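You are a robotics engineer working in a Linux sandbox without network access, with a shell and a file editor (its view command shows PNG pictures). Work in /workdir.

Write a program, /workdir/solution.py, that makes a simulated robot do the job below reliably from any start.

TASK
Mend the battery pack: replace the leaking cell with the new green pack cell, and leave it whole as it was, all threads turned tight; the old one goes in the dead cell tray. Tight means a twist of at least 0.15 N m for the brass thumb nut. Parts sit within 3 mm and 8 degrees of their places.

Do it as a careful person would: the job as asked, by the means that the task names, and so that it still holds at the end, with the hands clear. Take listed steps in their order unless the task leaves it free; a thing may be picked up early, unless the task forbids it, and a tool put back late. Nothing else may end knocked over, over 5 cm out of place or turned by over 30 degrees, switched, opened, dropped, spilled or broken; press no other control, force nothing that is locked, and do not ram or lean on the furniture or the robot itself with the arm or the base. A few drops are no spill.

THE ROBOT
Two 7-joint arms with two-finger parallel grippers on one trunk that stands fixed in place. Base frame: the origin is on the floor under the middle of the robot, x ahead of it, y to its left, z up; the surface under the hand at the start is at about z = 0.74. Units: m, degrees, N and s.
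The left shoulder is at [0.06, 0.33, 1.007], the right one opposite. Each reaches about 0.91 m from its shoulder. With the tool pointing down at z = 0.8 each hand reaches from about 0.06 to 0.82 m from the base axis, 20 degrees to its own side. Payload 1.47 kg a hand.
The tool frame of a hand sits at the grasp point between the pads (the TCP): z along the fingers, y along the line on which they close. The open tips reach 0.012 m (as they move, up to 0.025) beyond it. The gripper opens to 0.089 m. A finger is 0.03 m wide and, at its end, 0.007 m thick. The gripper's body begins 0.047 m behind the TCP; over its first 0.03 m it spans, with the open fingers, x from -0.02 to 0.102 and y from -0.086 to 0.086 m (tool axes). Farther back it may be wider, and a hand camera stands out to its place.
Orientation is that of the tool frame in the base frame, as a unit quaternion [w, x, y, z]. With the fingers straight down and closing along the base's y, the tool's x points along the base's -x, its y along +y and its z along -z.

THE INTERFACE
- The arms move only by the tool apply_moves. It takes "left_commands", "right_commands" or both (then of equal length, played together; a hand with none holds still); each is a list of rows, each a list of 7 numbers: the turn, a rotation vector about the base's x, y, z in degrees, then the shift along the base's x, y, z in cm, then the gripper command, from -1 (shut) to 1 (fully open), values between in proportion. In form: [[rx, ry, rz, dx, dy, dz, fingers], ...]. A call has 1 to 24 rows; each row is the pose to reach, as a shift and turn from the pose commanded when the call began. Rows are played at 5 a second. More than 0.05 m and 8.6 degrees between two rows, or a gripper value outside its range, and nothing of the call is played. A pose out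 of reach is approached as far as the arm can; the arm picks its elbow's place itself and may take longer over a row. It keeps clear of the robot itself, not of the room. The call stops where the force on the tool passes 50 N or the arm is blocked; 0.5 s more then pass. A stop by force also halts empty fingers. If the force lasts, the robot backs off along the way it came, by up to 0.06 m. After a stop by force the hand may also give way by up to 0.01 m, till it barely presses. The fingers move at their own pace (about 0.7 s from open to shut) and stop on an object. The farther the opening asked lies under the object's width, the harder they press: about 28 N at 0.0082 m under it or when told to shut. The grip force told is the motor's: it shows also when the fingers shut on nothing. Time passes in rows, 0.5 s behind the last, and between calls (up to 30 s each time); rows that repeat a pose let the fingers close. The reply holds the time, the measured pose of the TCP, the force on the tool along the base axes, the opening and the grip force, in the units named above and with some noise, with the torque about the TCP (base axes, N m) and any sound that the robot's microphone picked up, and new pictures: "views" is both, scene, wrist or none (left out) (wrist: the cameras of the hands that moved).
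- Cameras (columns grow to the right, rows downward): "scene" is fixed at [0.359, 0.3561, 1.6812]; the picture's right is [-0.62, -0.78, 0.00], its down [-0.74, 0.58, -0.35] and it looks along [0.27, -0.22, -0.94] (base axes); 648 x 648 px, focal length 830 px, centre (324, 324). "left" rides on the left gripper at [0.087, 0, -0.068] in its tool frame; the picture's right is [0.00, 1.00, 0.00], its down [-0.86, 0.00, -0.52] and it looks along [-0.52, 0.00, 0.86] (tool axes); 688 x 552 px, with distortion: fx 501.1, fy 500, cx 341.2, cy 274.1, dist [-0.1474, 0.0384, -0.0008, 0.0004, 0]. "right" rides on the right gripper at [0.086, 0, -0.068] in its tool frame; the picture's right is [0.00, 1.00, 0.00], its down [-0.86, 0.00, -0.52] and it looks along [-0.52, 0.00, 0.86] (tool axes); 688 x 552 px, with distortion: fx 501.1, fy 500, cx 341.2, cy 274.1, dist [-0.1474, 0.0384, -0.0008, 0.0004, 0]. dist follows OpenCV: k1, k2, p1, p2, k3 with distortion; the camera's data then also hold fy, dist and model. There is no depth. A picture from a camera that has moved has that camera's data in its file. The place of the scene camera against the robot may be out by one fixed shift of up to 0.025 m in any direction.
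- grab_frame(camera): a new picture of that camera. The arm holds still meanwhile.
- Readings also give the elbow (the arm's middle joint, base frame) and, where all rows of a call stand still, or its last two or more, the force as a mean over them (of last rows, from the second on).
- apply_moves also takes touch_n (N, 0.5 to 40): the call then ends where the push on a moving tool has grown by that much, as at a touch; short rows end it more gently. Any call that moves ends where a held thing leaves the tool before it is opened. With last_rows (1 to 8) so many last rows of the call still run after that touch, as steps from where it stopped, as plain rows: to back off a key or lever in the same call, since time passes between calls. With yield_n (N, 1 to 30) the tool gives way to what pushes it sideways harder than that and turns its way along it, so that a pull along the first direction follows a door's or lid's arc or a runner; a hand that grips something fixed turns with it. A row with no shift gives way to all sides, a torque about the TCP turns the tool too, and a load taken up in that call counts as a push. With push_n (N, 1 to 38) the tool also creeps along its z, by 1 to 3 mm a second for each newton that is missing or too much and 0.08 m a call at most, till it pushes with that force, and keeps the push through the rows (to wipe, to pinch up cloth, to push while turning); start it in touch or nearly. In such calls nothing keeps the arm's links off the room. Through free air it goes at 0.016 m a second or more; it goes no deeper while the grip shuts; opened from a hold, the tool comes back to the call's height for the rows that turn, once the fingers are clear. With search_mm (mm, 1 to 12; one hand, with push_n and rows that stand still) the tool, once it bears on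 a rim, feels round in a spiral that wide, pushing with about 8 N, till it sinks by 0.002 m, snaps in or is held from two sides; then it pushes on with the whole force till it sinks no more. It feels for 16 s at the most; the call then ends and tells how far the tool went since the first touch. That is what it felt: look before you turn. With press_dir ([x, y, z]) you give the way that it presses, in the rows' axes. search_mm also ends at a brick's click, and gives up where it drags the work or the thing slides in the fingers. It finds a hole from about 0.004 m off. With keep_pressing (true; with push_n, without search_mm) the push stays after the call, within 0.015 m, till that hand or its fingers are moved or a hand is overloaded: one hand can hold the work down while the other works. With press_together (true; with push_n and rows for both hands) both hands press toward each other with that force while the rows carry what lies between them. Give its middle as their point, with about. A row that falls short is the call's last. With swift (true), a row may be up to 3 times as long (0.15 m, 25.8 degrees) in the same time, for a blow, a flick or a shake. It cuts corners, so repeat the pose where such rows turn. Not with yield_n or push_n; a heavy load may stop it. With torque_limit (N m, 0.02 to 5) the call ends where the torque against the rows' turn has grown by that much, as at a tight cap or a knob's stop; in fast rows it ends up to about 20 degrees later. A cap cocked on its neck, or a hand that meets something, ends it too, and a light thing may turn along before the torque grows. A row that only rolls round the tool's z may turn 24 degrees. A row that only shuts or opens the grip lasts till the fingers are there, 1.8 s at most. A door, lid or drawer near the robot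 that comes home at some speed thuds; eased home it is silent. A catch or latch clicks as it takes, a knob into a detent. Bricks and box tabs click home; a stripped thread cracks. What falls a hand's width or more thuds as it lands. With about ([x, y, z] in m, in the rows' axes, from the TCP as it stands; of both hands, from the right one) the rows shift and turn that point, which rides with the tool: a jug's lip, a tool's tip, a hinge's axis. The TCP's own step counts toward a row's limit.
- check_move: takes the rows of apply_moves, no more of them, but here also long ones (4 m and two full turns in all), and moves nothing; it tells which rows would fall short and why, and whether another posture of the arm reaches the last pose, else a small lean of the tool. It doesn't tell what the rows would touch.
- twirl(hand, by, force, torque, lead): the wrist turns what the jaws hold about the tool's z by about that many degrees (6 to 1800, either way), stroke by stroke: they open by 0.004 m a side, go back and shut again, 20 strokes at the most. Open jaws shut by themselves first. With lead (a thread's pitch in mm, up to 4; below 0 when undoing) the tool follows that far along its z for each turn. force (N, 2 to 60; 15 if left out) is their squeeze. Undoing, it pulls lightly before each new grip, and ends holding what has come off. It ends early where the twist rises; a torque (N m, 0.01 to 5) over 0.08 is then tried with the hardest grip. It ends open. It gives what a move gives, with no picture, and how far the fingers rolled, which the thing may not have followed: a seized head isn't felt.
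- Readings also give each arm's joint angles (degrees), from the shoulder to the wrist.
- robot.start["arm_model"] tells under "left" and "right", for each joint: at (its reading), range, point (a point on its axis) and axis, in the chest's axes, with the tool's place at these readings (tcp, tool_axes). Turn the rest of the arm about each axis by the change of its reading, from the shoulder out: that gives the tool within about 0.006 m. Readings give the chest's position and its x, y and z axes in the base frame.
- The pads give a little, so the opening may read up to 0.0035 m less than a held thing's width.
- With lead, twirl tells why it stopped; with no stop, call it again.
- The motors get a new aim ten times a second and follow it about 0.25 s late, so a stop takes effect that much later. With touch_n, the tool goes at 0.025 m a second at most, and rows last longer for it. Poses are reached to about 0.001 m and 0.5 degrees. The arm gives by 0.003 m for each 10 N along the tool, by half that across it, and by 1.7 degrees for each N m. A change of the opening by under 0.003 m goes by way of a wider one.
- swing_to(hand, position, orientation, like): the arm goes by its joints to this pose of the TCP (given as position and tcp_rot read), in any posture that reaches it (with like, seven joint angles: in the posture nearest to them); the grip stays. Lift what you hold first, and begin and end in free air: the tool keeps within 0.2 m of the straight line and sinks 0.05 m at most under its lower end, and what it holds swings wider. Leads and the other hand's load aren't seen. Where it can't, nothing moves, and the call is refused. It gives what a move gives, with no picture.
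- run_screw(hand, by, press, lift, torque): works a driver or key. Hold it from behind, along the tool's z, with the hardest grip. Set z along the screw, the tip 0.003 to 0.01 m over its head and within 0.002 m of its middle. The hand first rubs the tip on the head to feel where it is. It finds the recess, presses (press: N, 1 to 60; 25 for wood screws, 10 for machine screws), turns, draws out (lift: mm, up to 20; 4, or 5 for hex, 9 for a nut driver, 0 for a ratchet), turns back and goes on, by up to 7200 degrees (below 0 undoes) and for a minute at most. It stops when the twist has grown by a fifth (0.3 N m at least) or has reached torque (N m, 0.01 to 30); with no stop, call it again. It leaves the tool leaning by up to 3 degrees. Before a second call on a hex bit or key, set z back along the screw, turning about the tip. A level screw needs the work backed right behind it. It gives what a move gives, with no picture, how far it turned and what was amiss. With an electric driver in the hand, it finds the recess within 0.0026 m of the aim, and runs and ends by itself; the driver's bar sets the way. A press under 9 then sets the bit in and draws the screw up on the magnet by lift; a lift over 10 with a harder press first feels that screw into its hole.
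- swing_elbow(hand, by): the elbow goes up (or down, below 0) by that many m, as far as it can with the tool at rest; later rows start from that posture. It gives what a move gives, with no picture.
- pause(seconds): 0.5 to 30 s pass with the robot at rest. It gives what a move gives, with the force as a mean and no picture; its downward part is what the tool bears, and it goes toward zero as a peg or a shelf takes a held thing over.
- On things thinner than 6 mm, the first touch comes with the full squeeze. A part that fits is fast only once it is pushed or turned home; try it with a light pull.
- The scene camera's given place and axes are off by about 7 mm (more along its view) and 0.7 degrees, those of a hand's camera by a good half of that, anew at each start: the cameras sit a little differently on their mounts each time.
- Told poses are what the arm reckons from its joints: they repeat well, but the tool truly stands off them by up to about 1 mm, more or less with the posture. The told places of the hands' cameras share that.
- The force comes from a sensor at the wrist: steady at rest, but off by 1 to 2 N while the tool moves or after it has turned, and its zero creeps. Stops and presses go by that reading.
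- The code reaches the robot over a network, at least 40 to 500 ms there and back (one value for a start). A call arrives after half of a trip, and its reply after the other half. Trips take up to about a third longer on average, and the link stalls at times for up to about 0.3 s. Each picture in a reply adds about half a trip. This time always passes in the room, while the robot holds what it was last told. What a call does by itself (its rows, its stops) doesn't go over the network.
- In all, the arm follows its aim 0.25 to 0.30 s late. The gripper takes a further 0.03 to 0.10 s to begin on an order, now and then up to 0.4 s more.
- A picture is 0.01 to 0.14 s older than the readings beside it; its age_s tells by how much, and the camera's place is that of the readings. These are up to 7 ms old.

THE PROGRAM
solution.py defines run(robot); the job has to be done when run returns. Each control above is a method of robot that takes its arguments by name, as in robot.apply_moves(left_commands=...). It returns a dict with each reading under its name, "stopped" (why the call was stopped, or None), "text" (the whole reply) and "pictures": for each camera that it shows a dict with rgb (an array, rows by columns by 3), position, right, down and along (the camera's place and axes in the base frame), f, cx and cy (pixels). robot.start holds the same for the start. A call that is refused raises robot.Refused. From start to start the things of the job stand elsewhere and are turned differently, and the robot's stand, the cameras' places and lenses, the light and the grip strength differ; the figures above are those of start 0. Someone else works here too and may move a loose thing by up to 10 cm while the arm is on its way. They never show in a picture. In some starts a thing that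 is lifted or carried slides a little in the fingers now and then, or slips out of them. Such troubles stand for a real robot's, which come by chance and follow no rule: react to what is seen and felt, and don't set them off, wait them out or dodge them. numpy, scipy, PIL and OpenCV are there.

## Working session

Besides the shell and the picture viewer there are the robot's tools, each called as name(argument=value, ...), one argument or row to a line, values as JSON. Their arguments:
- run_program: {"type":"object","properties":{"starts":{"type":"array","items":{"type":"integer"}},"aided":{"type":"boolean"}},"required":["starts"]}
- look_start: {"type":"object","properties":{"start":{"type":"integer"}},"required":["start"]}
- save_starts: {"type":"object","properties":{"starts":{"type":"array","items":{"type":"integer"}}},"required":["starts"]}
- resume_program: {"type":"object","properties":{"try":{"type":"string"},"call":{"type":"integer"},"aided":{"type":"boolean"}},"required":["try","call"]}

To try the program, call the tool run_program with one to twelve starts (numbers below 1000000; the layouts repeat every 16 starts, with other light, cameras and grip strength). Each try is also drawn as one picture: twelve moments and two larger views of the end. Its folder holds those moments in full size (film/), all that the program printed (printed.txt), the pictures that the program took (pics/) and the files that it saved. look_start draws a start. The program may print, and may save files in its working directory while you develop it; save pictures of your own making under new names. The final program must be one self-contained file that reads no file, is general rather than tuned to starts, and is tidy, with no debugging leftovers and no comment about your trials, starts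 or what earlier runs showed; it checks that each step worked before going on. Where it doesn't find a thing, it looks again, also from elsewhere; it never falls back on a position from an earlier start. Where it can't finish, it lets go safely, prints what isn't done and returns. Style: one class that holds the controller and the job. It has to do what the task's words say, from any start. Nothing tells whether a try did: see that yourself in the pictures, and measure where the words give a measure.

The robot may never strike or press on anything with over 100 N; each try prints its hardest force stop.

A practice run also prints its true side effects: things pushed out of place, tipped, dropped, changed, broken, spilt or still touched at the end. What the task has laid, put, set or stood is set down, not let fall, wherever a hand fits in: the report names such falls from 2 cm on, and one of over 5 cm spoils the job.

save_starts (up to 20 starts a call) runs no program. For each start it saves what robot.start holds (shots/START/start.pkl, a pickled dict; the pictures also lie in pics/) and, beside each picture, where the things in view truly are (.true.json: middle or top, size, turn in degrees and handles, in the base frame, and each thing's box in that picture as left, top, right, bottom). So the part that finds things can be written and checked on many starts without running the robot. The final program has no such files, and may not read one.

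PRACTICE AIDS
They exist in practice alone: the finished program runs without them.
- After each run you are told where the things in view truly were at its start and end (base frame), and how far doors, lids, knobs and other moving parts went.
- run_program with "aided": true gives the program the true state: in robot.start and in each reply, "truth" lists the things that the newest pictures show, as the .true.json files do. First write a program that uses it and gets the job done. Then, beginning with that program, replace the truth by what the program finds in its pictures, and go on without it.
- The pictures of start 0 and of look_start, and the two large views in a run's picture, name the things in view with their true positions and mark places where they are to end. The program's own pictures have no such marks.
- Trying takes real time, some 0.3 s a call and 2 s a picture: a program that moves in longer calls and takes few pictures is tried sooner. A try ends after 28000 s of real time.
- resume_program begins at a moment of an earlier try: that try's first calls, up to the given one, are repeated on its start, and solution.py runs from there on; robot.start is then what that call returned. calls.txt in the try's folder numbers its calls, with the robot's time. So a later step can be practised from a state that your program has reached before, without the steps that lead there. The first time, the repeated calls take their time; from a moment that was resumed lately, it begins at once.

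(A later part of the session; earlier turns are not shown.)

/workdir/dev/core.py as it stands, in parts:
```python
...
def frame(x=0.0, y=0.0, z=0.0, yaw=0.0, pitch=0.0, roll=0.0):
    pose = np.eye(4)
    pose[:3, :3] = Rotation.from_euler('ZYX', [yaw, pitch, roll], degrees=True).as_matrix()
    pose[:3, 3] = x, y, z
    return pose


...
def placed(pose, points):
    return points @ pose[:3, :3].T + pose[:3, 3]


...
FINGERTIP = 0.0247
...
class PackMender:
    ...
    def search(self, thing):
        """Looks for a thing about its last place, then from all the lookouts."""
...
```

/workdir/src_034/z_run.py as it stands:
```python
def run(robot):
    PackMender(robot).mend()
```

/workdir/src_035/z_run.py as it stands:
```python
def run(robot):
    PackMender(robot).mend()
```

```bash
cd /workdir; sed -n 290,560p src/f_job.py; cat dev/sub.py; cat build.py
```

```text
            load = self.grip(nut)
            if self.comes_off(nut, load):
                return load
            # A nut that binds at the end of its thread must not take the pack along.
            limit = 0.12 if self.gap(nut) > 0.002 else 1
            rise = np.clip(THREAD_LENGTH - self.gap(nut), 0, lead)
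            self.roll(high - low, rise, 18 if stroke else 12, torque_limit=limit)
            nut.place = raised(nut.place, rise)
            if self.comes_off(nut, load):
                return load
            self.fingers(nut.opening)
        raise RuntimeError('the thumb nut does not come loose')

    def twirl(self, angle, torque):
        """Turns a nut down with the hardest grip; tells whether it stood up to the torque."""
        reply = self.call('twirl', hand='left', by=angle, force=60, torque=torque, lead=THREAD_PITCH * 1000)
        self.opening['left'] = self.reading['left_grip_width']
        return 'torque asked' in (reply['stopped'] or '')

    def screw(self, nut):
        """Turns a nut on its stud down until it is tight."""
        low, high = self.sweep(nut)
        stroke = min(high - low, 180)
        first = (low + high + stroke) / 2
        self.reach_for(nut)
        for _ in range(int(1.6 * THREAD_LENGTH / THREAD_PITCH * 360 / stroke)):
            self.rewind(first, first - 1.3 * stroke)
            if self.twirl(stroke, TIGHT):
                # The stop can come early, so the fingers go on a little, until they slip.
                self.twirl(20, 1.5 * TIGHT)
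                break
        else:
            nut.seated = False
        self.fingers(nut.opening)
        self.move(raised(self.hand(), 0.04))
        nut.place = nut.home if nut.seated else nut.place
        self.search(self.base)
        if not nut.seated:
            raise RuntimeError('the thumb nut does not get tight')
        self.travel(raised(self.pose(nut) @ self.grasp(nut), 0.04))
        self.confirm(nut)

    def slide(self, goal):
        """Slides the pack over the table by the cover's handle, or else by the post that leads."""
        handle = min(self.posts, key=lambda thing: apart(self.pose(thing), goal))
        handle = self.cover if self.cover.on == 'pack' else handle
        self.reach_for(handle)
        self.grip(handle)
        self.move(goal @ inv(self.base.place) @ self.hand(), step=0.004)
        self.base.place = goal
        self.fingers(handle.opening)
        self.move(raised(self.hand(), 0.065))
        self.search(self.base)

    # The steps of the job

    def survey(self):
        """Maps the table, finds the things and learns how the camera sits on the hand."""
        self.move(RIGHT_REST, 'right')
        self.unfold()
        self.fingers(FULL_OPENING)
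        views = []
        for lookout in LOOKOUTS:
            self.move(frame(0.02 * np.sin(2 * self.attempt), -0.01 * self.attempt) @ lookout)
            views.append(self.snap())
        self.balance(views)
        self.base.on, self.base.place = 'table', frame(z=-1)
        self.carve(views)
        if not self.note(self.base, self.find(self.base, views, 0.4)):
            raise RuntimeError('the pack is nowhere to be seen')
        self.carve(views)
        near = []
        for yaws in np.array_split(WORKING_YAWS, 3):
            self.travel(self.viewpoint(self.base.place, 0.17, [yaws[len(yaws) // 2]]))
            near.append(self.snap())
        self.calibrate(near, views)
        self.travel(raised(self.pose(self.cover) @ self.grasp(self.cover), 0.05))
        self.table += self.touch_top(self.cover, 2.5)
        self.base.place[2, 3] = self.table
        self.calibrate(near, views)
        self.carve(views + near)
        for thing in (self.tray, self.new_cell):
            if not self.note(thing, self.find(thing, views + near)):
                self.search(thing)
        self.carve(views + near)
        self.origin = self.base.place

    def calibrate(self, near, far):
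        """Fits the pack's place and the camera's mount to several views at once."""
        for views in (near, near + far):
            fit = self.fit(self.group(self.base), views, STANDING, mount_slack=ON_MOUNT)
            self.base.place = fit.pose
        if fit.support < 0.6:
            self.mount = np.eye(4)
            raise RuntimeError('the views of the pack do not agree')

    def shift_pack(self, part=None):
        """Slides the pack a little if the arm barely reaches a nut, or away from a part."""
        shifts = np.array(list(product(np.arange(-6, 7) * 0.005, repeat=2)))
        shifts = shifts[norm(shifts, axis=1) < 0.034]
        places = np.array([frame(*shift) @ self.base.place for shift in shifts])
        reach = np.min([self.reach(places @ nut.home @ frame(z=nut.grip + 0.02)) for nut in self.nuts], 0)
        room = self.clearance(self.field(self.others(self.group(self.base))), places,
                              lattice([self.base.body]))
        merits = np.minimum(reach, 0.015) + np.minimum(room, 0.004) - 0.1 * norm(shifts, axis=1)
        if part:
            beyond = abs(inv(places) @ part.place)[:, :2, 3] - self.base.body.max(0)[:2]
            merits += 0.5 * norm(np.maximum(beyond, 0), axis=1) - (room <= 0)
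        if shifts[np.argmax(merits)].any():
            self.slide(places[np.argmax(merits)])

    def push_back(self):
        """Slides the pack back to where it stood if the work has shifted or turned it."""
        x, y, _, yaw, _, _ = figures(inv(self.origin) @ self.base.place)
        if np.hypot(x, y) > 0.012 or abs(yaw) > 8:
            self.slide(self.origin)

    def take_off(self, part):
        """Sees to it that a part stands upright and free on the table, wherever it is now."""
        for _ in range(7):
            for thing in (part, *self.layers):
                if thing.lost:
                    self.retrace(thing)
            self.make_room(part)
            if self.upright(part) and not part.snags:
                return
            self.pick_up(part)
            self.park()
        raise RuntimeError(f'the {part.name} does not stand upright')

    def inspect_cells(self):
        """Finds which cell leaks and which way round each one lies, by its red band."""
        self.fingers(0.06)
        self.travel(self.viewpoint(self.base.place, 0.14 + 0.01 * self.attempt))
        view = self.snap()
        self.look(self.base, view)
        (body, _), (band, _), _ = CELL['shape']
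        slots = []
        for y in SLOTS:
            homes = [frame(0, y, 0.012, yaw) for yaw in (0, 180)]
            red = [self.share(view, placed(self.base.place @ home, band), self.tinted(view, 'red'))
                   for home in homes]
            home = homes[np.argmax(red)]
            green = self.share(view, placed(self.base.place @ home, body), self.tinted(view, 'green'))
            slots.append((green, abs(red[0] - red[1]), home))
        slots.sort(key=lambda slot: slot[0])
        if slots[0][0] > slots[1][0] / 2 or slots[0][1] < 0.1:
            raise RuntimeError('the leaking cell cannot be told from the others')
        for cell, (_, _, home) in zip((self.old_cell, *self.good_cells), slots):
            cell.on, cell.home, cell.place = 'pack', home, home
        self.new_cell.home = self.old_cell.home

    def discard(self, cell):
        """Lays the cell in the tray."""
        if cell.on != 'pack' and self.in_tray(cell):
            return
        if cell.lost:
            self.retrace(cell)
        self.make_room(cell)
        self.pick_up(cell)
        self.travel(self.viewpoint(self.tray.place, 0.15))
        self.look(self.tray)
        level = TRAY_FLOOR + CELL_RADIUS
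        ways = product((0, -0.014, 0.014), (0, 180), (0, -10, 10, -18, 18), (0, -8, 8))
        poses = np.array([
            self.tray.place @ frame(x, 0, level + 0.033 * np.sin(np.radians(abs(pitch))), yaw, pitch, roll)
            @ frame(z=-CELL_RADIUS) @ inv(cell.place) for x, yaw, pitch, roll in ways])
        field = self.field(self.others([cell, self.tray]))
        self.set_down(self.choose(poses, self.merit(field, poses, self.body(cell.opening))))
        if not self.in_tray(cell):
            cell.lost = True
            raise RuntimeError('the leaking cell is not in the tray')

    def in_tray(self, cell):
        self.fingers(0.06)
        self.travel(self.viewpoint(self.tray.place, 0.15))
        view = self.snap()
        self.look(self.tray, view)
        floor = placed(self.tray.place, TRAY['shape'][1][0])
        return self.share(view, floor, self.tinted(view, cell.colour)) > 0.07

    def put_on(self, part):
        """Fits a part into the pack; one that sits wrong from an earlier attempt comes off first."""
        self.take_off(part)
        if part is self.cover:
            self.travel(self.viewpoint(self.base.place, 0.14))
            self.look(self.base)
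        self.pick_up(part, fitting=True)
        if part.colour == 'brass':
            yaw = np.mean(self.sweep(part)) + figures(part.place)[3] - figures(self.base.place)[3]
            part.home = frame(*part.home[:3, 3], yaw)
        self.seat(part)
        self.release('pack')
        if part.colour == 'brass':
            part.place, part.seated = raised(part.home, self.gap(part)), True
        else:
            part.place = part.home
            self.confirm(part)

    def fasten(self, nut):
        if nut.lost:
            self.retrace(nut)
            nut.seated = nut.on == 'pack'
        if not nut.seated:
            self.put_on(nut)
        self.screw(nut)

    def withdraw(self):
        self.move(raised(self.hand(), max(self.table + 0.2 - self.hand()[2, 3], 0)))

    def recover(self):
        """Frees the hands, and finds the pack and the tray again if they have gone missing."""
        if not self.held and self.opening['left'] == 0:
            self.fingers(self.reading['left_grip_width'] + 0.005)
        height = self.table + 0.15 + 0.02 * self.attempt
        self.move(raised(self.hand(), max(height - self.hand()[2, 3], 0)), step=0.01)
        self.let_up()
        for thing in (self.base, self.tray):
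            if thing.lost:
                self.search(thing)
        if self.held:
            part = self.held
            self.park()
            part.lost = True

    def steps(self):
        return [
            ('look the table over', self.survey),
            ('draw the pack near', self.shift_pack),
            *[(f'take off the {part.name}', partial(self.take_off, part)) for part in self.layers],
            ('find the leaking cell', self.inspect_cells),
            ('put the leaking cell in the tray', partial(self.discard, self.old_cell)),
            *[(f'fit the {part.name}', partial(self.put_on, part))
              for part in (self.new_cell, *self.bars, self.board, self.cover)],
            *[('tighten the thumb nut', partial(self.fasten, nut)) for nut in (*self.nuts, self.nuts[0])],
            ('push the pack back', self.push_back),
            ('draw the hands back', self.withdraw)]

    def persist(self, label, step):
        """Runs a step until it works, eight times at the most; tells whether it did."""
        for self.attempt in range(8):
            try:
                if self.attempt:
                    self.recover()
                step()
                return True
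            except (RuntimeError, ValueError, self.robot.Refused) as trouble:
                print(f'Trying to {label}: {trouble}')
        return False

    def mend(self):
        steps = self.steps()
        while steps and self.persist(*steps[0]):
            steps.pop(0)
        if steps:
            self.persist('let go', self.give_up)
            print('Not done:', ', '.join(label for label, _ in steps))
        else:
            print('The pack is mended.')

    def give_up(self):
        self.base.lost = self.tray.lost = False
        self.recover()
        self.withdraw()
def sub(p, *pairs):
    p='/workdir/src/'+p if not p.startswith('/') else p
    s=open(p).read()
    for a,b in pairs:
        assert s.count(a)==1, (p,a,s.count(a))
        s=s.replace(a,b)
    open(p,'w').write(s)


def swap(p, name, text):
    import re
    s=open('/workdir/src/'+p).read()
    m=re.search(r'    def '+name+r'\(.*?(?=\n    def |\n    # |\Z)',s,re.S); assert m,name
    s=s[:m.start()]+text.strip('\n')+'\n'+s[m.end():] if text else s[:m.start()]+s[m.end()+1:]
    open('/workdir/src/'+p,'w').write(s)
"""build.py [tail]: joins src/*.py into solution.py; with a tail, the dev class and that tail's run()."""
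import sys, glob
parts = [open(f).read() for f in sorted(glob.glob('/workdir/src/[a-y]_*.py'))]
text = '\n'.join(p.rstrip('\n') + '\n' for p in parts)
open('/workdir/dev/core.py', 'w').write(text)
if len(sys.argv) > 1:
    if sys.argv[1] != 'core':
        text += '\n\n' + open('/workdir/dev/devclass.py').read() + '\n\n' + open(f'/workdir/dev/tail_{sys.argv[1]}.py').read()
        open('/workdir/solution.py', 'w').write(text)
else:
    open('/workdir/solution.py', 'w').write(text + '\n\n' + open('/workdir/src/z_run.py').read())
compile(text, 'solution.py', 'exec')
print(len(text.split('\n')), 'lines')
```

```bash
cd /workdir; for s in 100 102 103 104 107 111; do echo == $s; cat runs/035_start$s/printed.txt; done; ls runs/035_start102; cat dev/pics.py; head -5 runs/035_start102/calls.txt | cut -c1-400
```

```text
== 100
Trying to take off the clamp bar: the right hand fell short of its goal
Trying to take off the clamp bar: the right hand fell short of its goal
Trying to take off the clamp bar: the right hand fell short of its goal
Trying to take off the clamp bar: the right hand fell short of its goal
The pack is mended.
== 102
Trying to take off the board: the right hand missed the pack's floor
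Trying to take off the board: the right hand missed the pack's floor
Trying to take off the board: the right hand missed the pack's floor
Trying to take off the board: the right hand missed the pack's floor
Trying to take off the board: the right hand missed the pack's floor
The pack is mended.
== 103
Trying to tighten the thumb nut: the thumb nut slipped out of the fingers
Trying to tighten the thumb nut: the thumb nut does not come off
The pack is mended.
== 104
Trying to put the leaking cell in the tray: the leaking cell does not come off
The pack is mended.
== 107
Trying to put the leaking cell in the tray: the right hand fell short of its goal
The pack is mended.
== 111
Trying to put the leaking cell in the tray: the leaking cell does not come off
The pack is mended.
calls.txt
film
film.png
pics
printed.txt
solution.py
"""pics.py RUN scale cols call... : sheet of a plain run's pictures, with the hand's pose"""
import sys,json,glob,cv2,numpy as np
from scipy.spatial.transform import Rotation as R
def hand(j):
    cam=np.eye(4); cam[:3,:3]=np.transpose([j['right'],j['down'],j['along']]); cam[:3,3]=j['position']
    m=np.eye(4); s,c=0.5189,0.8549; m[:3,:3]=np.transpose([[0,1,0],[-c,0,-s],[-s,0,c]]); m[:3,3]=0.087,0,-0.068
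    t=cam@np.linalg.inv(m); t[:3,:3]=t[:3,:3]@np.diag([-1,1,-1.]); return t
def txt(t): return '%.3f %.3f %.3f|%.0f %.0f %.0f'%(*t[:3,3],*R.from_matrix(t[:3,:3]).as_euler('ZYX',degrees=True))
if __name__=='__main__':
    run=sys.argv[1]; fs=sorted(glob.glob(f'runs/{run}/pics/*_left.json'),key=lambda f:int(f.split('/')[-1].split('_')[0]))
    times={int(l.split()[0]):l.split()[1] for l in open(f'runs/{run}/calls.txt') if l[0].isdigit()}
    num=lambda f:int(f.split('/')[-1].split('_')[0])
    if len(sys.argv)<5:
        a,b=(int(sys.argv[2]),int(sys.argv[3])) if len(sys.argv)==4 else (0,9999)
        for f in fs:
            if a<=num(f)<=b: print(num(f),times.get(num(f)),txt(hand(json.load(open(f)))))
    else:
        sc,cols=float(sys.argv[2]),int(sys.argv[3]); ims=[]
        for n in map(int,sys.argv[4:]):
            f=[f for f in fs if num(f)==n][0]; im=cv2.imread(f[:-4]+'png')
            cv2.putText(im,f'{n} '+txt(hand(json.load(open(f)))),(5,28),0,0.8,(0,255,255),2); ims.append(cv2.resize(im,None,fx=sc,fy=sc,interpolation=cv2.INTER_AREA))
        while len(ims)%cols: ims.append(0*ims[0])
        cv2.imwrite('tmp/v.png',np.vstack([np.hstack(ims[i:i+cols]) for i in range(0,len(ims),cols)]))
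1 3.9 s apply_moves
2 5.0 s apply_moves
3 6.6 s swing_elbow
4 8.8 s apply_moves
5 10.2 s swing_elbow
```

```bash
cd /workdir; python dev/pics.py 035_start102 | sed -n 1,70p; grep -n "check_move" runs/035_start102/calls.txt | head -60 | tr '\n' ';'; ls runs | grep -E "start(6|22|38|4|20|36)$"
```

```text
0 None 0.372 0.521 1.086|0 0 0
12 21.0 0.620 0.079 1.070|-180 22 0
14 24.1 0.740 0.218 1.070|180 27 -0
19 30.6 0.621 0.329 1.070|180 25 0
24 38.3 0.530 0.348 1.061|-90 35 -0
28 48.2 0.530 0.139 1.070|-90 20 0
32 57.4 0.431 0.118 1.059|-45 15 -0
34 61.2 0.420 0.329 1.060|-25 15 -0
45 83.6 0.443 0.205 0.910|105 0 0
48 93.4 0.449 0.219 0.910|-150 0 -0
52 97.9 0.437 0.222 0.910|-60 1 -0
65 123.0 0.483 0.273 0.895|-126 0 0
71 135.0 0.482 0.272 0.831|-126 0 -0
138 269.8 0.484 0.272 0.862|-30 0 -0
144 282.1 0.351 0.280 0.804|-30 0 -0
158 314.0 0.409 0.167 0.896|-36 0 0
162 321.4 0.407 0.167 0.831|-36 0 -0
225 441.6 0.409 0.166 0.861|-30 0 0
235 458.6 0.552 0.310 0.803|-105 1 -0
247 478.4 0.447 0.218 0.895|-126 -0 -0
251 486.7 0.445 0.216 0.830|-125 0 -0
258 498.4 0.445 0.216 0.908|-125 0 0
267 512.7 0.310 0.490 0.849|-120 0 -0
276 530.5 0.455 0.234 0.941|-120 -0 -0
294 563.5 0.455 0.234 0.941|-120 -0 -0
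309 590.0 0.455 0.234 0.941|-120 0 -0
324 610.9 0.454 0.234 0.941|-120 -0 -0
342 646.5 0.455 0.234 0.941|-120 -0 -0
359 673.2 0.454 0.233 0.941|-120 0 -0
372 692.4 0.444 0.216 0.876|-125 0 -0
375 699.5 0.445 0.216 0.812|-124 0 -0
384 721.5 0.445 0.216 0.863|-124 0 -0
389 731.8 0.580 0.189 0.803|-105 -0 -0
400 748.5 0.450 0.235 0.940|-105 -0 -0
416 777.9 0.456 0.227 0.864|-38 0 0
419 786.5 0.457 0.226 0.800|-38 0 -1
429 803.9 0.458 0.227 0.864|-38 0 -0
433 810.3 0.312 0.230 0.804|-75 0 -0
441 821.9 0.442 0.230 0.940|-75 0 -0
453 839.6 0.431 0.195 0.865|-35 0 -0
456 847.1 0.431 0.195 0.800|-35 0 -0
467 869.9 0.433 0.194 0.862|-35 0 -0
474 884.1 0.310 0.329 0.804|180 -0 0
485 904.3 0.442 0.210 0.881|180 -0 0
487 906.9 0.459 0.209 0.940|180 -0 0
501 930.7 0.439 0.208 0.849|-126 -0 -0
503 934.3 0.439 0.208 0.784|-126 0 -0
519 964.7 0.508 0.543 0.900|-165 20 0
524 971.7 0.501 0.529 0.811|90 0 -8
536 995.6 0.507 0.543 0.892|-165 20 0
544 1008.2 0.424 0.389 0.837|169 -0 0
548 1017.0 0.422 0.389 0.772|170 1 0
556 1028.3 0.439 0.206 0.870|-126 0 0
560 1036.2 0.434 0.204 0.803|-124 -0 1
576 1067.6 0.311 0.228 0.834|-75 0 -0
578 1069.6 0.312 0.229 0.770|-75 0 -0
586 1083.7 0.445 0.218 0.869|-34 0 -0
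591 1092.1 0.447 0.219 0.808|-34 0 -0
607 1121.6 0.311 0.330 0.835|180 -0 0
612 1126.8 0.310 0.328 0.769|-179 0 -0
623 1146.3 0.426 0.186 0.870|-34 0 0
627 1152.5 0.424 0.189 0.809|-34 -0 0
642 1184.4 0.581 0.189 0.839|-105 0 -0
645 1190.5 0.581 0.190 0.776|-106 0 -0
653 1202.6 0.436 0.203 0.871|-124 -0 -0
659 1212.0 0.433 0.204 0.820|-124 0 -0
669 1229.3 0.433 0.202 0.880|-120 0 0
674 1237.4 0.311 0.489 0.879|-120 0 -0
678 1243.9 0.312 0.492 0.814|-120 -0 0
691 1284.7 0.434 0.202 0.909|-125 0 -0
41:41 74.3 s check_move;48:48 93.4 s check_move;111:111 220.3 s check_move;123:123 242.7 s check_move;188:188 374.5 s check_move;204:204 402.9 s check_move;218:218 426.1 s check_move;235:235 458.6 s check_move;236:236 458.8 s check_move;237:237 459.0 s check_move;252:252 487.6 s check_move;253:253 487.8 s check_move;254:254 488.0 s check_move;266:266 512.5 s check_move;267:267 512.7 s check_move;268:268 512.9 s check_move;280:280 537.5 s check_move;281:281 537.7 s check_move;282:282 538.0 s check_move;297:297 566.0 s check_move;298:298 566.3 s check_move;299:299 566.5 s check_move;313:313 593.9 s check_move;314:314 594.1 s check_move;315:315 594.3 s check_move;323:323 609.6 s check_move;337:337 636.0 s check_move;352:352 661.0 s check_move;353:353 661.2 s check_move;354:354 661.4 s check_move;364:364 681.4 s check_move;380:380 711.1 s check_move;391:391 733.0 s check_move;392:392 733.2 s check_move;393:393 733.4 s check_move;400:400 748.5 s check_move;416:416 777.9 s check_move;435:435 811.6 s check_move;436:436 811.8 s check_move;437:437 812.0 s check_move;446:446 829.9 s check_move;466:466 868.3 s check_move;483:483 900.7 s check_move;514:514 956.1 s check_move;543:543 1006.6 s check_move;578:578 1069.6 s check_move;612:612 1126.8 s check_move;644:644 1186.5 s check_move;673:673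 1235.8 s check_move;739:739 1442.9 s check_move;747:747 1456.5 s check_move;787:787 1522.4 s check_move;843:843 1770.5 s check_move;850:850 1782.8 s check_move;869:869 1833.2 s check_move;878:878 1847.3 s check_move;013_start4
021_start4
021_start6
023_start6
024_start4
026_start6
027_start6
028_start20
028_start22
029_start20
029_start22
034_start36
034_start38
```

View /workdir/runs/035_start102/film.png

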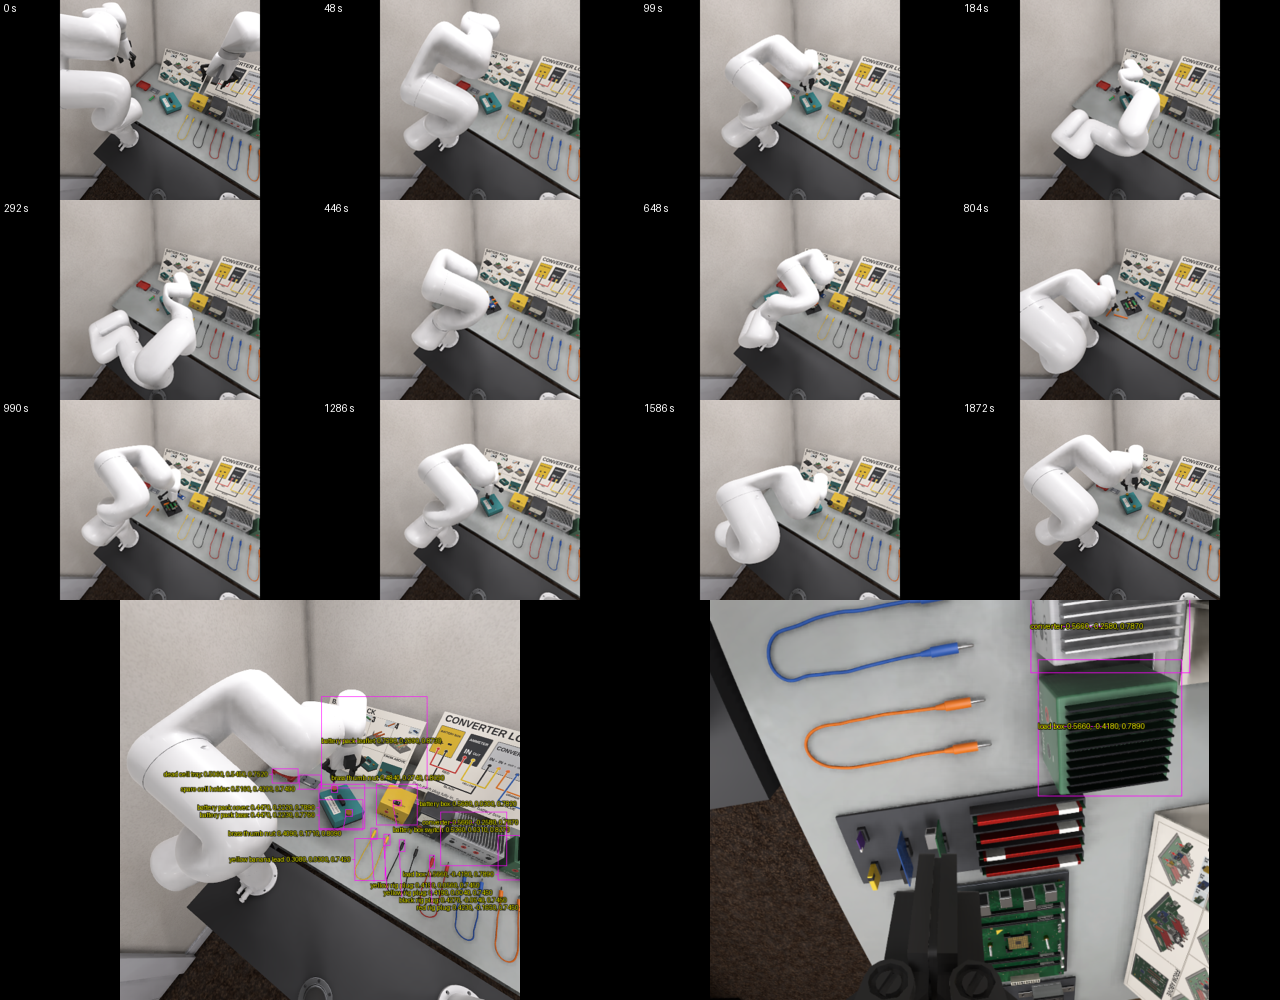

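```bash
cd /workdir; sed -n 264,380p runs/035_start102/calls.txt | cut -c1-200 | paste - - - | column -t -s$'\t'; for r in 034_start38 029_start22 028_start22 027_start6; do echo == $r; cat runs/$r/printed.txt | head; done
```

```text
== 034_start38
Trying to fit the clamp bar: something is in the way of the clamp bar
Trying to fit the clamp bar: something is in the way of the clamp bar
Trying to fit the clamp bar: something is in the way of the clamp bar
Trying to fit the clamp bar: something is in the way of the clamp bar
Trying to fit the clamp bar: something is in the way of the clamp bar
Trying to fit the clamp bar: something is in the way of the clamp bar
Trying to fit the clamp bar: something is in the way of the clamp bar
Trying to fit the clamp bar: something is in the way of the clamp bar
Not done: fit the clamp bar, fit the clamp bar, fit the board, fit the cover, tighten the thumb nut, tighten the thumb nut, tighten the thumb nut, push the pack back, draw the hands back
== 029_start22
Trying to take off the thumb nut: the thumb nut slipped out of the fingers
Trying to take off the cover: the cover slipped out of the fingers
Trying to fit the new cell: the new cell is not where it was
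The pack is mended.
== 028_start22
Trying to take off the thumb nut: the thumb nut slipped out of the fingers
Trying to take off the cover: the cover slipped out of the fingers
Trying to fit the cover: the cover is not where it was
The pack is mended.
== 027_start6bash: column: command not found
```

```bash
cd /workdir; python dev/pics.py 035_start102 0.62 3 276 294 309 324 342 359; cat dev/devclass.py; cat dev/tail_all.py
```

```text
import pickle, time, traceback, os, sys, zlib


def fmt(pose):
    f = figures(pose)
    return f'[{f[0]:.4f} {f[1]:.4f} {f[2]:.4f} | {f[3]:.1f} {f[4]:.1f} {f[5]:.1f}]'


DROPS, SHARE, CHANCE, SEED = 2, 0.9, 0.2, 2

HEMS = 0.45


class Dev(PackMender):
    def __init__(self, robot):
        if 'arm_model' not in robot.start:
            robot.start['arm_model'] = {'left': None}
            robot.start.setdefault('chest position', [0, 0, 1.0071])
        super().__init__(robot)
        self.log = open('log.txt', 'w', buffering=1)
        self.calls = 0
        self.shots = 0
        self.cpu = time.process_time()
        self.rng = np.random.default_rng(int(robot.start['pictures']['left']['rgb'][::50, ::50].sum() if robot.start.get('pictures', {}).get('left') else 0) + int(abs(np.sum(robot.start['right_joint angles']) * 1000 + np.sum(robot.start['left_joint angles']) * 77)) + SEED)
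        self.drops = DROPS * (self.rng.random() < SHARE)
        self.fuse = None
        self.quiet = False
        self.hems = ['thumb nut', 'clamp bar'] if self.rng.random() < HEMS else []
        if self.hems:
            self.drops = 0
        self.say('cwd', os.getcwd(), 'hems', self.hems, 'drops', self.drops)

    def park(self):
        part = self.held
        if part.name not in self.hems or not (part is self.nuts[1] or part is self.bars[1]):
            return super().park()
        self.hems.remove(part.name)
        self.gauge(self.snap())
        gap = 0.055 if part.colour == 'brass' else 0.045
        poses, shifts = [], []
        for (axis, half), sign, flip in product(((0, 0.077), (1, 0.064)), (-1, 1), (0, 180)):
            way = sign * np.eye(2)[axis]
            poses.append(self.base.place @ frame(*way * (half + gap), 0, 90 * (axis == 0) + flip) @ inv(part.place))
            shifts.append(way * (gap - (0.015 if part.colour == 'brass' else 0.01)))
        poses = np.array(poses)
        merits = self.merit(self.field(self.others([part])), poses, self.body(part.opening, (part, part.place)))
        merits += np.minimum(self.clearance(self.distances(~self.ground)[None], poses, np.zeros((1, 3))), 0.04)
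        best = int(np.argmax(merits))
        self.say('INJECT hem', part.name, merits.round(3))
        self.set_down(poses[best])
        part.place = frame(*part.place[:2, 3], self.table, self.yaw(part.place))
        self.slide(self.base.place @ frame(*shifts[best]))
        part.lost = True

    def make_room(self, part):
        before = self.calls
        super().make_room(part)
        if self.calls > before:
            self.say('MADE ROOM for', part.name)

    def take(self, thing):
        super().take(thing)
        self.fuse = self.rng.uniform(0.025, 0.28) if self.drops > 0 and self.rng.random() < CHANCE else None

    def play(self, steps, side='left', **options):
        if self.held and self.fuse is not None and side == 'left' and not options:
            way = np.cumsum(norm(np.diff([(0, 0, 0)] + [shift for _, shift in steps], axis=0), axis=1))
            if way[-1] > self.fuse:
                at = int(np.argmax(way > self.fuse))
                rows = self.rows(steps, side)[:at + 3]
                for row in rows[at:]:
                    row[6] = (self.held.width + 0.004) / FULL_OPENING * 2 - 1
                self.say('INJECT', self.held.name, fmt(self.pose(self.held)))
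                self.drops, self.fuse = self.drops - 1, None
                self.call('apply_moves', left_commands=rows)
                return super().play([((0, 0, 0), (0, 0, 0))] * 3)
            self.fuse -= way[-1]
        return super().play(steps, side, **options)

    def locate(self, part, views):
        self.quiet, self.fits = True, []
        pose = super().locate(part, views)
        self.quiet = False
        best = sorted(self.fits, key=lambda fit: -fit.score)[:1]
        self.say(f'   locate {part.name} v{[v.number for v in views]}', 'None' if pose is None else fmt(pose @ frame(*part.middle)), len(self.fits),
                 [f'{fit.support:.2f}/{fit.seen:.2f}/{fit.score:.0f}' for fit in best], self.truth(part))
        self.fits = []
        return pose

    def truth(self, part):
        name = {'cover': 'battery pack cover', 'thumb nut': 'brass thumb nut', 'board': 'protection board', 'clamp bar': 'cell clamp bar', 'new cell': 'green pack cell'}.get(part.name, part.name)
        return [(t['centre'], t['yaw'], t['tilt']) for t in self.reading.get('truth') or [] if t['name'] == name and 'centre' in t]

    def gauge(self, view):
        self.quiet, self.fits, before = True, [], self.held.place
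        super().gauge(view)
        self.quiet = False
        self.say(f'   gauge {self.held.name} v{view.number} {fmt(self.held.place)} d{((self.held.place - before)[:3, 3] * 1000).round(1)} sup {self.fits[0].support:.2f} score {self.fits[0].score:.0f}/{max(f.score for f in self.fits[1:]):.0f}')
        self.fits = []

    def say(self, *words):
        print(*words, file=self.log)

    def who(self):
        names, f = [], sys._getframe(2)
        while f and len(names) < 5:
            if f.f_code.co_name not in ('call', 'play', '<genexpr>', '<listcomp>', 'run', 'snap', 'fit', 'persist', 'mend', 'wrapped', '<module>', '_run_code', '_run_module_as_main'):
                names.append(f.f_code.co_name)
            f = f.f_back
        return '<'.join(names[:4])

    def call(self, control, **arguments):
        spent = time.process_time() - self.cpu
        try:
            reply = super().call(control, **arguments)
        except self.robot.Refused as error:
            self.say('REFUSED', control, error)
            raise
        self.cpu = time.process_time()
        self.calls += 1
        side = 'right' if 'right_commands' in arguments and 'left_commands' not in arguments else 'left'
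        opts = {k: (len(v) if 'commands' in k else v) for k, v in arguments.items()}
        r = self.reading
        if control == 'check_move':
            self.say(f'{self.calls} check', reply['text'][:300].replace('\n', ' | '))
        elif control != 'grab_frame':
            self.say(f"{self.calls} t={r['time_s']} {self.who()} {control if control != 'apply_moves' else ''}{list(opts.values())} {side[0]}{fmt(self.hand(side))} F{r[side + '_force']} T{r[side + '_torque'][2]} w{r[side + '_grip_width']}"
                     + (f' sw{self.elbows([self.hand()])[0][0]:.0f}' if side == 'left' else '') + ' j' + ','.join(f'{a:.0f}' for a in r[side + '_joint angles']) + (f' cpu{spent:.1f}' if spent > 1 else '')
                     + (f" HEARD {reply['heard']}" if reply.get('heard') else '') + (f" STOP {reply['stopped'][:(30 if 'asked' in reply['stopped'] else 200)]}" if reply.get('stopped') else ''))
        return reply

    def snap(self):
        view = super().snap()
        self.shots += 1
        view.number = self.shots
        meta = {k: v for k, v in vars(view).items() if k not in ('rgb', 'mixes')}
        meta.update(truth=self.reading.get('truth'), hand=self.hand(), call=self.calls, state=self.state(small=True))
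        os.makedirs('v', exist_ok=True)
        pickle.dump(meta, open(f'v/{self.shots:03d}.pkl', 'wb'))
        cv2.imwrite(f'v/{self.shots:03d}.png', view.rgb[..., ::-1].astype(np.uint8))
        self.say(f'{self.calls} VIEW {self.shots} {self.who()}')
        return view

    def fit(self, things, views, slack, *args, **options):
        before = self.pose(things[0]) if things[0].on else None
        result = super().fit(things, views, slack, *args, **options)
        if self.quiet:
            self.fits.append(result)
            return result
        self.say(f"   fit {things[0].name}({things[0].on}) v{[v.number for v in views]} {fmt(result.pose)} sup {result.support:.2f} seen {result.seen:.2f}",
                 '' if before is None else 'd ' + fmt(inv(before) @ result.pose))
        return result

    def state(self, small=False):
        skip = ('robot', 'log', 'cpu', 'reading', 'calls', 'shots') + (('room', 'ground', 'views') if small else ())
        return zlib.compress(pickle.dumps({k: v for k, v in vars(self).items() if k not in skip}))

    def persist(self, label, step):
        self.number = getattr(self, 'number', -1) + 1
        if self.number < self.first:
            return True
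        if self.number > self.last:
            raise SystemExit
        self.say(f'== STEP {self.number} {label} call {self.calls} t={self.reading["time_s"]}')
        open(f'state{self.number:02d}_{self.calls}.bin', 'wb').write(self.state())

        def wrapped():
            try:
                step()
            except RuntimeError as error:
                self.say('TROUBLE', error)
                raise
        return super().persist(label, wrapped)

    def recover(self):
        try:
            super().recover()
        except RuntimeError as error:
            self.say('TROUBLE in recover', error)
            raise

    def carve(self, views):
        super().carve(views)
        self.say(f'   wall {self.wall:.3f} ground {self.ground.sum() * MAP_CELL ** 2:.3f}')

    def touch_top(self, part, force):
        height = super().touch_top(part, force)
        self.say(f'   top of {part.name}: {height * 1000:.2f} mm')
        return height

    def release(self, on):
        if on == 'pack':
            self.say(f'   gap of {self.held.name}: {self.gap(self.held) * 1000:.2f} mm')
        super().release(on)

    def share(self, *args):
        share = super().share(*args)
        self.say(f'   share {share:.2f}')
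        return share

    def calibrate(self, near, far):
        super().calibrate(near, far)
        self.say('   mount', fmt(self.mount), 'table', self.table)

    def choose(self, poses, merits):
        pose = super().choose(poses, merits)
        self.say('   chose', fmt(pose), np.sort(merits)[::-1][:4].round(4))
        return pose


def go(robot, last=99, resume=None):
    d = Dev(robot)
    d.first, d.last = 0, last
    if resume:
        vars(d).update(pickle.loads(zlib.decompress(open(resume, 'rb').read())))
        name = os.path.basename(resume)
        d.first, d.last, d.number, d.calls = int(name[5:7]), last, -1, int(name[8:-4])
    try:
        d.mend()
    except SystemExit:
        pass
    except Exception:
        d.say(traceback.format_exc()); print(traceback.format_exc())
    d.say('== END', d.reading['time_s'], 'cpu', time.process_time())
def run(robot):
    go(robot)
```

View /workdir/tmp/v.png

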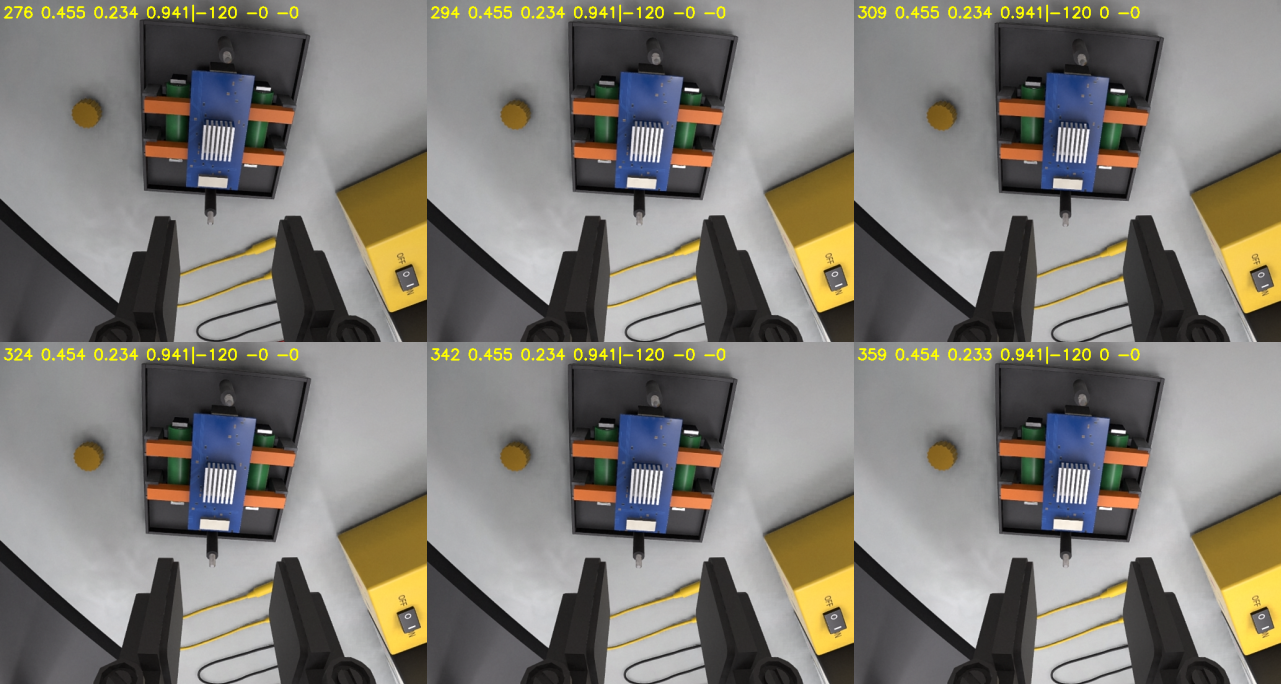

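```bash
cd /workdir; sed -n 276,384p runs/035_start102/calls.txt | cut -c1-200 | paste - - - - ; grep -n "hold_down" runs/029_start22/log.txt | grep " r\[" | head -12 | cut -c1-220;  grep -n "hold_down" runs/034_start38/log.txt | grep " r\[" | head -12 | cut -c1-220
```

```text
276 530.5 s apply_moves	277 534.9 s apply_moves	278 536.3 s apply_moves	279 536.5 s grab_frame
280 537.5 s check_move	281 537.7 s check_move	282 538.0 s check_move	283 539.3 s swing_elbow
284 540.5 s apply_moves	285 541.6 s swing_elbow	286 546.1 s apply_moves	287 548.0 s apply_moves
288 550.4 s apply_moves	289 551.5 s apply_moves	290 553.3 s apply_moves	291 555.8 s apply_moves
292 557.8 s apply_moves	293 562.1 s apply_moves	294 563.5 s swing_elbow	295 564.9 s apply_moves
296 565.1 s grab_frame	297 566.0 s check_move	298 566.3 s check_move	299 566.5 s check_move
300 567.8 s apply_moves	301 569.0 s swing_elbow	302 573.3 s apply_moves	303 575.3 s apply_moves
304 577.8 s apply_moves	305 579.1 s apply_moves	306 581.2 s apply_moves	307 583.8 s apply_moves
308 585.7 s apply_moves	309 590.0 s apply_moves	310 591.5 s swing_elbow	311 592.9 s apply_moves
312 593.0 s grab_frame	313 593.9 s check_move	314 594.1 s check_move	315 594.3 s check_move
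316 595.6 s apply_moves	317 596.9 s swing_elbow	318 601.5 s apply_moves	319 603.4 s apply_moves
320 606.0 s apply_moves	321 607.3 s apply_moves	322 609.3 s apply_moves	323 609.6 s check_move
324 610.9 s apply_moves	325 611.1 s grab_frame	326 615.0 s apply_moves	327 615.2 s grab_frame
328 616.6 s pause	329 618.1 s apply_moves	330 622.3 s apply_moves	331 623.5 s pause
332 625.1 s apply_moves	333 627.6 s apply_moves	334 629.5 s apply_moves	335 633.7 s apply_moves
336 633.9 s grab_frame	337 636.0 s check_move	338 639.2 s apply_moves	339 640.4 s swing_elbow
340 644.1 s apply_moves	341 644.4 s grab_frame	342 646.5 s apply_moves	343 647.7 s apply_moves
344 649.6 s apply_moves	345 651.8 s apply_moves	346 653.1 s apply_moves	347 654.7 s apply_moves
348 656.4 s apply_moves	349 657.7 s swing_elbow	350 659.8 s apply_moves	351 660.0 s grab_frame
352 661.0 s check_move	353 661.2 s check_move	354 661.4 s check_move	355 662.8 s apply_moves
356 664.3 s swing_elbow	357 667.3 s apply_moves	358 668.5 s swing_elbow	359 673.2 s apply_moves
360 675.1 s apply_moves	361 677.7 s apply_moves	362 679.1 s apply_moves	363 681.1 s apply_moves
364 681.4 s check_move	365 682.9 s apply_moves	366 683.1 s grab_frame	367 684.5 s apply_moves
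368 688.2 s apply_moves	369 688.5 s grab_frame	370 689.9 s apply_moves	371 691.1 s pause
372 692.4 s apply_moves	373 696.6 s apply_moves	374 697.8 s pause	375 699.5 s apply_moves
376 702.1 s apply_moves	377 704.0 s apply_moves	378 708.8 s apply_moves	379 709.0 s grab_frame
380 711.1 s check_move	381 714.4 s apply_moves	382 718.2 s apply_moves	383 718.4 s grab_frame
384 721.5 s apply_moves			
413:267 t=503.0 move<hold_down<pick_up<take_off [17] r[0.4382 0.0610 0.9121 | 0.2 -0.1 41.9] F[-0.3, 1.1, -2.0] T-0.04 w0.0 j139,-42,-99,132,-19,17,-135
414:268 t=504.8 move<hold_down<pick_up<take_off [6] r[0.4400 0.1345 0.8104 | -0.1 0.0 41.9] F[-0.3, 0.9, -2.0] T-0.03 w0.0 j169,-49,-125,122,-23,3,-132
415:269 t=507.2 move<creep<hold_down<pick_up [9, 2.5] r[0.4385 0.1471 0.7772 | -0.1 0.0 41.9] F[-0.1, 0.0, 0.0] T0.0 w0.0 j175,-53,-130,120,-24,-0,-132
416:270 t=509.5 feel<hold_down<pick_up<take_off [15, 3] r[0.4389 0.1472 0.7694 | -0.3 -0.0 41.9] F[-0.2, 0.0, 0.4] T-0.01 w0.0 j176,-54,-131,119,-25,-1,-132 STOP stopped in row 8 (right hand):
417:271 t=511.3 hold_down<pick_up<take_off<go [6, 30, [0, 0, -1], True] r[0.4390 0.1471 0.7689 | 0.2 -0.3 42.8] F[-6.8, -13.5, 29.5] T0.09 w0.0 j174,-56,-131,118,-33,-1,-126
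465:310 t=574.3 move<hold_down<pick_up<take_off [17] r[0.4390 0.0754 0.9238 | -0.2 0.1 34.8] F[0.0, -0.1, 0.5] T-0.02 w0.0 j144,-37,-100,126,-20,25,-129
466:311 t=576.3 move<hold_down<pick_up<take_off [6] r[0.4390 0.1381 0.8140 | 0.2 -0.1 35.2] F[-0.2, 0.6, 1.0] T-0.02 w0.0 j173,-46,-126,119,-29,12,-123
467:312 t=578.7 move<creep<hold_down<pick_up [9, 2.5] r[0.4393 0.1495 0.7782 | 0.1 0.1 35.2] F[0.0, 0.0, 0.2] T-0.01 w0.0 j175,-53,-129,115,-43,10,-113
468:313 t=581.2 feel<hold_down<pick_up<take_off [15, 3] r[0.4388 0.1497 0.7705 | 0.1 0.1 35.2] F[-0.1, -0.2, 0.6] T0.01 w0.0 j175,-55,-129,114,-47,10,-110 STOP stopped in row 9 (right hand):
469:314 t=583.0 hold_down<pick_up<take_off<go [6, 30, [0, 0, -1], True] r[0.4390 0.1500 0.7702 | 0.2 -0.2 35.7] F[-7.2, -14.9, 30.6] T0.08 w0.0 j174,-56,-128,113,-51,11,-108
511:347 t=639.1 move<hold_down<pick_up<take_off [17] r[0.4450 0.0564 0.9115 | 0.2 -0.2 41.9] F[0.1, -0.1, -0.3] T0.02 w0.0 j137,-55,-97,129,-45,24,-118
512:348 t=640.9 move<hold_down<pick_up<take_off [6] r[0.4455 0.1301 0.8108 | -0.3 -0.0 41.9] F[-0.2, -0.1, -0.1] T-0.02 w0.0 j163,-58,-120,119,-53,10,-110
441:287 t=530.0 move<hold_down<pick_up<take_off [20] r[0.2816 0.1655 0.9111 | -75.0 0.1 42.1] F[0.5, 0.9, -0.5] T-0.12 w0.0 j-33,-28,104,129,-23,24,-7
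442:288 t=531.8 move<hold_down<pick_up<take_off [6] r[0.3534 0.1836 0.8091 | -75.0 0.0 42.2] F[0.1, 1.0, -0.3] T-0.14 w0.0 j-61,-44,125,122,-17,8,-9
443:289 t=534.2 move<creep<hold_down<pick_up [9, 2.5] r[0.3660 0.1879 0.7766 | -75.0 0.1 41.7] F[0.2, 0.1, -0.2] T0.0 w0.0 j-67,-48,129,120,-16,5,-9
444:290 t=535.5 feel<hold_down<pick_up<take_off [15, 3] r[0.3660 0.1880 0.7750 | -75.0 0.1 41.7] F[0.2, 0.4, 0.1] T0.0 w0.0 j-67,-49,129,119,-16,5,-9 STOP stopped in row 3 (right hand):
445:291 t=537.3 hold_down<pick_up<take_off<go [6, 30, [0, 0, -1], True] r[0.3684 0.1906 0.7700 | -75.3 0.3 42.6] F[-3.2, -4.4, 29.8] T-0.04 w0.0 j-67,-51,129,118,-15,4,-8
491:328 t=597.8 move<hold_down<pick_up<take_off [19] r[0.2806 0.1347 0.8948 | -60.2 -0.0 50.1] F[0.2, -0.2, 0.2] T0.03 w0.0 j-23,-40,94,146,-16,-4,-20
492:329 t=599.6 move<hold_down<pick_up<take_off [6] r[0.3553 0.1773 0.8056 | -60.1 -0.1 50.1] F[0.0, -0.1, 0.4] T0.02 w0.0 j-56,-53,117,131,-16,-17,-15
493:330 t=601.8 move<creep<hold_down<pick_up [8, 2.5] r[0.3675 0.1844 0.7739 | -59.6 0.0 49.6] F[0.1, 0.3, 0.1] T-0.03 w0.0 j-62,-58,121,127,-15,-20,-14
494:331 t=603.6 feel<hold_down<pick_up<take_off [15, 3] r[0.3679 0.1852 0.7699 | -59.6 0.0 49.6] F[0.3, 0.3, -0.2] T0.02 w0.0 j-62,-59,122,127,-15,-20,-14 STOP stopped in row 6 (right hand):
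495:332 t=605.4 hold_down<pick_up<take_off<go [6, 30, [0, 0, -1], True] r[0.3684 0.1858 0.7693 | -59.8 0.6 50.3] F[-6.7, -7.7, 29.4] T0.01 w0.0 j-62,-60,122,127,-14,-21,-13
541:369 t=668.2 move<hold_down<pick_up<take_off [19] r[0.2949 0.1150 0.8956 | -45.0 -0.0 50.0] F[0.0, -0.6, -0.3] T0.06 w0.0 j-31,-30,94,154,-16,-24,-41
542:370 t=670.0 move<hold_down<pick_up<take_off [6] r[0.3541 0.1733 0.8047 | -45.1 -0.1 50.0] F[0.0, -0.3, -0.3] T0.03 w0.0 j-68,-48,125,135,-16,-33,-34
```

```bash
cd /workdir; cat > dev/stance_stats.py <<'EOF'
import re,glob,sys,numpy as np
sys.path.insert(0,'dev')
from core import frame,inv,placed,FINGERTIP,figures
P=r'\[(\S+) (\S+) (\S+) \| (\S+) (\S+) (\S+)\]'
rows=[]
for f in sorted(glob.glob('runs/0[23]*/log.txt')):
    pack=None
    L=open(f).read().split('\n')
    for i,l in enumerate(L):
        m=re.match(r'\s+fit pack\(table\) v\S+ '+P,l)
        if m: pack=frame(*map(float,m.groups()))
        if 'feel<hold_down' in l and 'STOP' in l and pack is not None:
            h=inv(pack)@frame(*map(float,re.search(' r'+P,l).groups()))
            m2=re.search(' r'+P,L[i+1])
            if not m2: continue
            h2=inv(pack)@frame(*map(float,m2.groups()))
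            tip=placed(h,np.array([0,0,-FINGERTIP])); tip2=placed(h2,np.array([0,0,-FINGERTIP]))
            lean=np.degrees(np.arccos(h[2,2])); s=np.sign(tip[:2])
            az=np.degrees(np.arctan2(h[1,2]*s[1],h[0,2]*s[0]))
            rows.append((abs(tip[0])*1e3,abs(tip[1])*1e3,az,lean,(tip[2]-0.006)*1e3,(tip2[2]-0.006)*1e3,np.linalg.norm((tip2-tip)[:2])*1e3))
r=np.array(rows); print(len(r))
import collections
d=collections.defaultdict(list)
for x in r: d[(50 if x[0]<53 else 56,31 if x[1]<34.5 else 38,int(round(x[2]/20)*20),min((35,42,50),key=lambda a:abs(a-x[3])))].append(x[4:])
for k in sorted(d): v=np.array(d[k]); print(k,len(v),'contact %.1f max %.1f  after %.1f max %.1f slide %.1f'%(v[:,0].mean(),v[:,0].max(),v[:,1].mean(),v[:,1].max(),v[:,2].max()))
EOF
python build.py core; python dev/stance_stats.py
```

```text
1567 lines
139
(50, 31, 20, 42) 5 contact 4.4 max 5.1  after 4.4 max 5.0 slide 2.1
(50, 31, 20, 50) 3 contact 7.3 max 7.8  after 6.9 max 7.4 slide 1.1
(50, 31, 40, 35) 4 contact 4.4 max 4.7  after 4.2 max 4.5 slide 1.0
(50, 31, 40, 42) 14 contact 4.3 max 4.6  after 4.1 max 4.5 slide 1.0
(50, 38, 0, 42) 1 contact 4.0 max 4.0  after 3.9 max 3.9 slide 0.5
(50, 38, 20, 42) 3 contact 4.5 max 4.7  after 4.4 max 4.6 slide 0.5
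(50, 38, 20, 50) 7 contact 7.0 max 7.5  after 6.4 max 7.5 slide 1.5
(50, 38, 40, 42) 3 contact 4.1 max 4.4  after 3.9 max 4.2 slide 0.6
(50, 38, 40, 50) 4 contact 6.0 max 6.1  after 6.0 max 6.1 slide 0.9
(50, 38, 60, 35) 2 contact 3.8 max 4.0  after 3.6 max 3.7 slide 0.3
(50, 38, 60, 42) 3 contact 4.3 max 4.5  after 4.1 max 4.2 slide 0.5
(50, 38, 60, 50) 5 contact 7.3 max 8.5  after 6.4 max 7.3 slide 1.6
(56, 31, 0, 50) 1 contact 12.1 max 12.1  after 6.1 max 6.1 slide 5.8
(56, 31, 20, 50) 8 contact 11.8 max 12.7  after 6.3 max 6.6 slide 7.6
(56, 31, 40, 42) 3 contact 8.6 max 10.5  after 4.5 max 5.7 slide 5.6
(56, 31, 40, 50) 1 contact 10.0 max 10.0  after 6.1 max 6.1 slide 3.7
(56, 31, 60, 42) 3 contact 6.5 max 8.1  after 4.7 max 5.3 slide 2.5
(56, 31, 60, 50) 1 contact 6.8 max 6.8  after 6.8 max 6.8 slide 0.4
(56, 31, 80, 42) 9 contact 4.5 max 4.8  after 4.2 max 4.7 slide 1.3
(56, 31, 80, 50) 6 contact 6.3 max 7.0  after 6.2 max 7.0 slide 1.3
(56, 31, 100, 35) 1 contact 3.4 max 3.4  after 3.2 max 3.2 slide 2.7
(56, 31, 100, 42) 1 contact 4.8 max 4.8  after 4.6 max 4.6 slide 0.8
(56, 31, 100, 50) 5 contact 6.3 max 6.6  after 6.3 max 6.4 slide 1.3
(56, 38, 0, 35) 4 contact 3.7 max 4.6  after 3.1 max 3.5 slide 0.8
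(56, 38, 0, 50) 4 contact 10.9 max 13.0  after 6.6 max 8.0 slide 7.0
(56, 38, 20, 50) 8 contact 11.3 max 12.4  after 6.2 max 6.9 slide 6.9
(56, 38, 40, 35) 1 contact 6.1 max 6.1  after 3.4 max 3.4 slide 1.8
(56, 38, 40, 42) 4 contact 8.8 max 10.3  after 4.2 max 4.9 slide 5.4
(56, 38, 40, 50) 7 contact 10.5 max 12.7  after 6.3 max 6.8 slide 5.5
(56, 38, 60, 35) 2 contact 4.4 max 4.7  after 3.9 max 3.9 slide 0.4
(56, 38, 60, 50) 16 contact 7.2 max 10.5  after 6.0 max 6.5 slide 3.5
```

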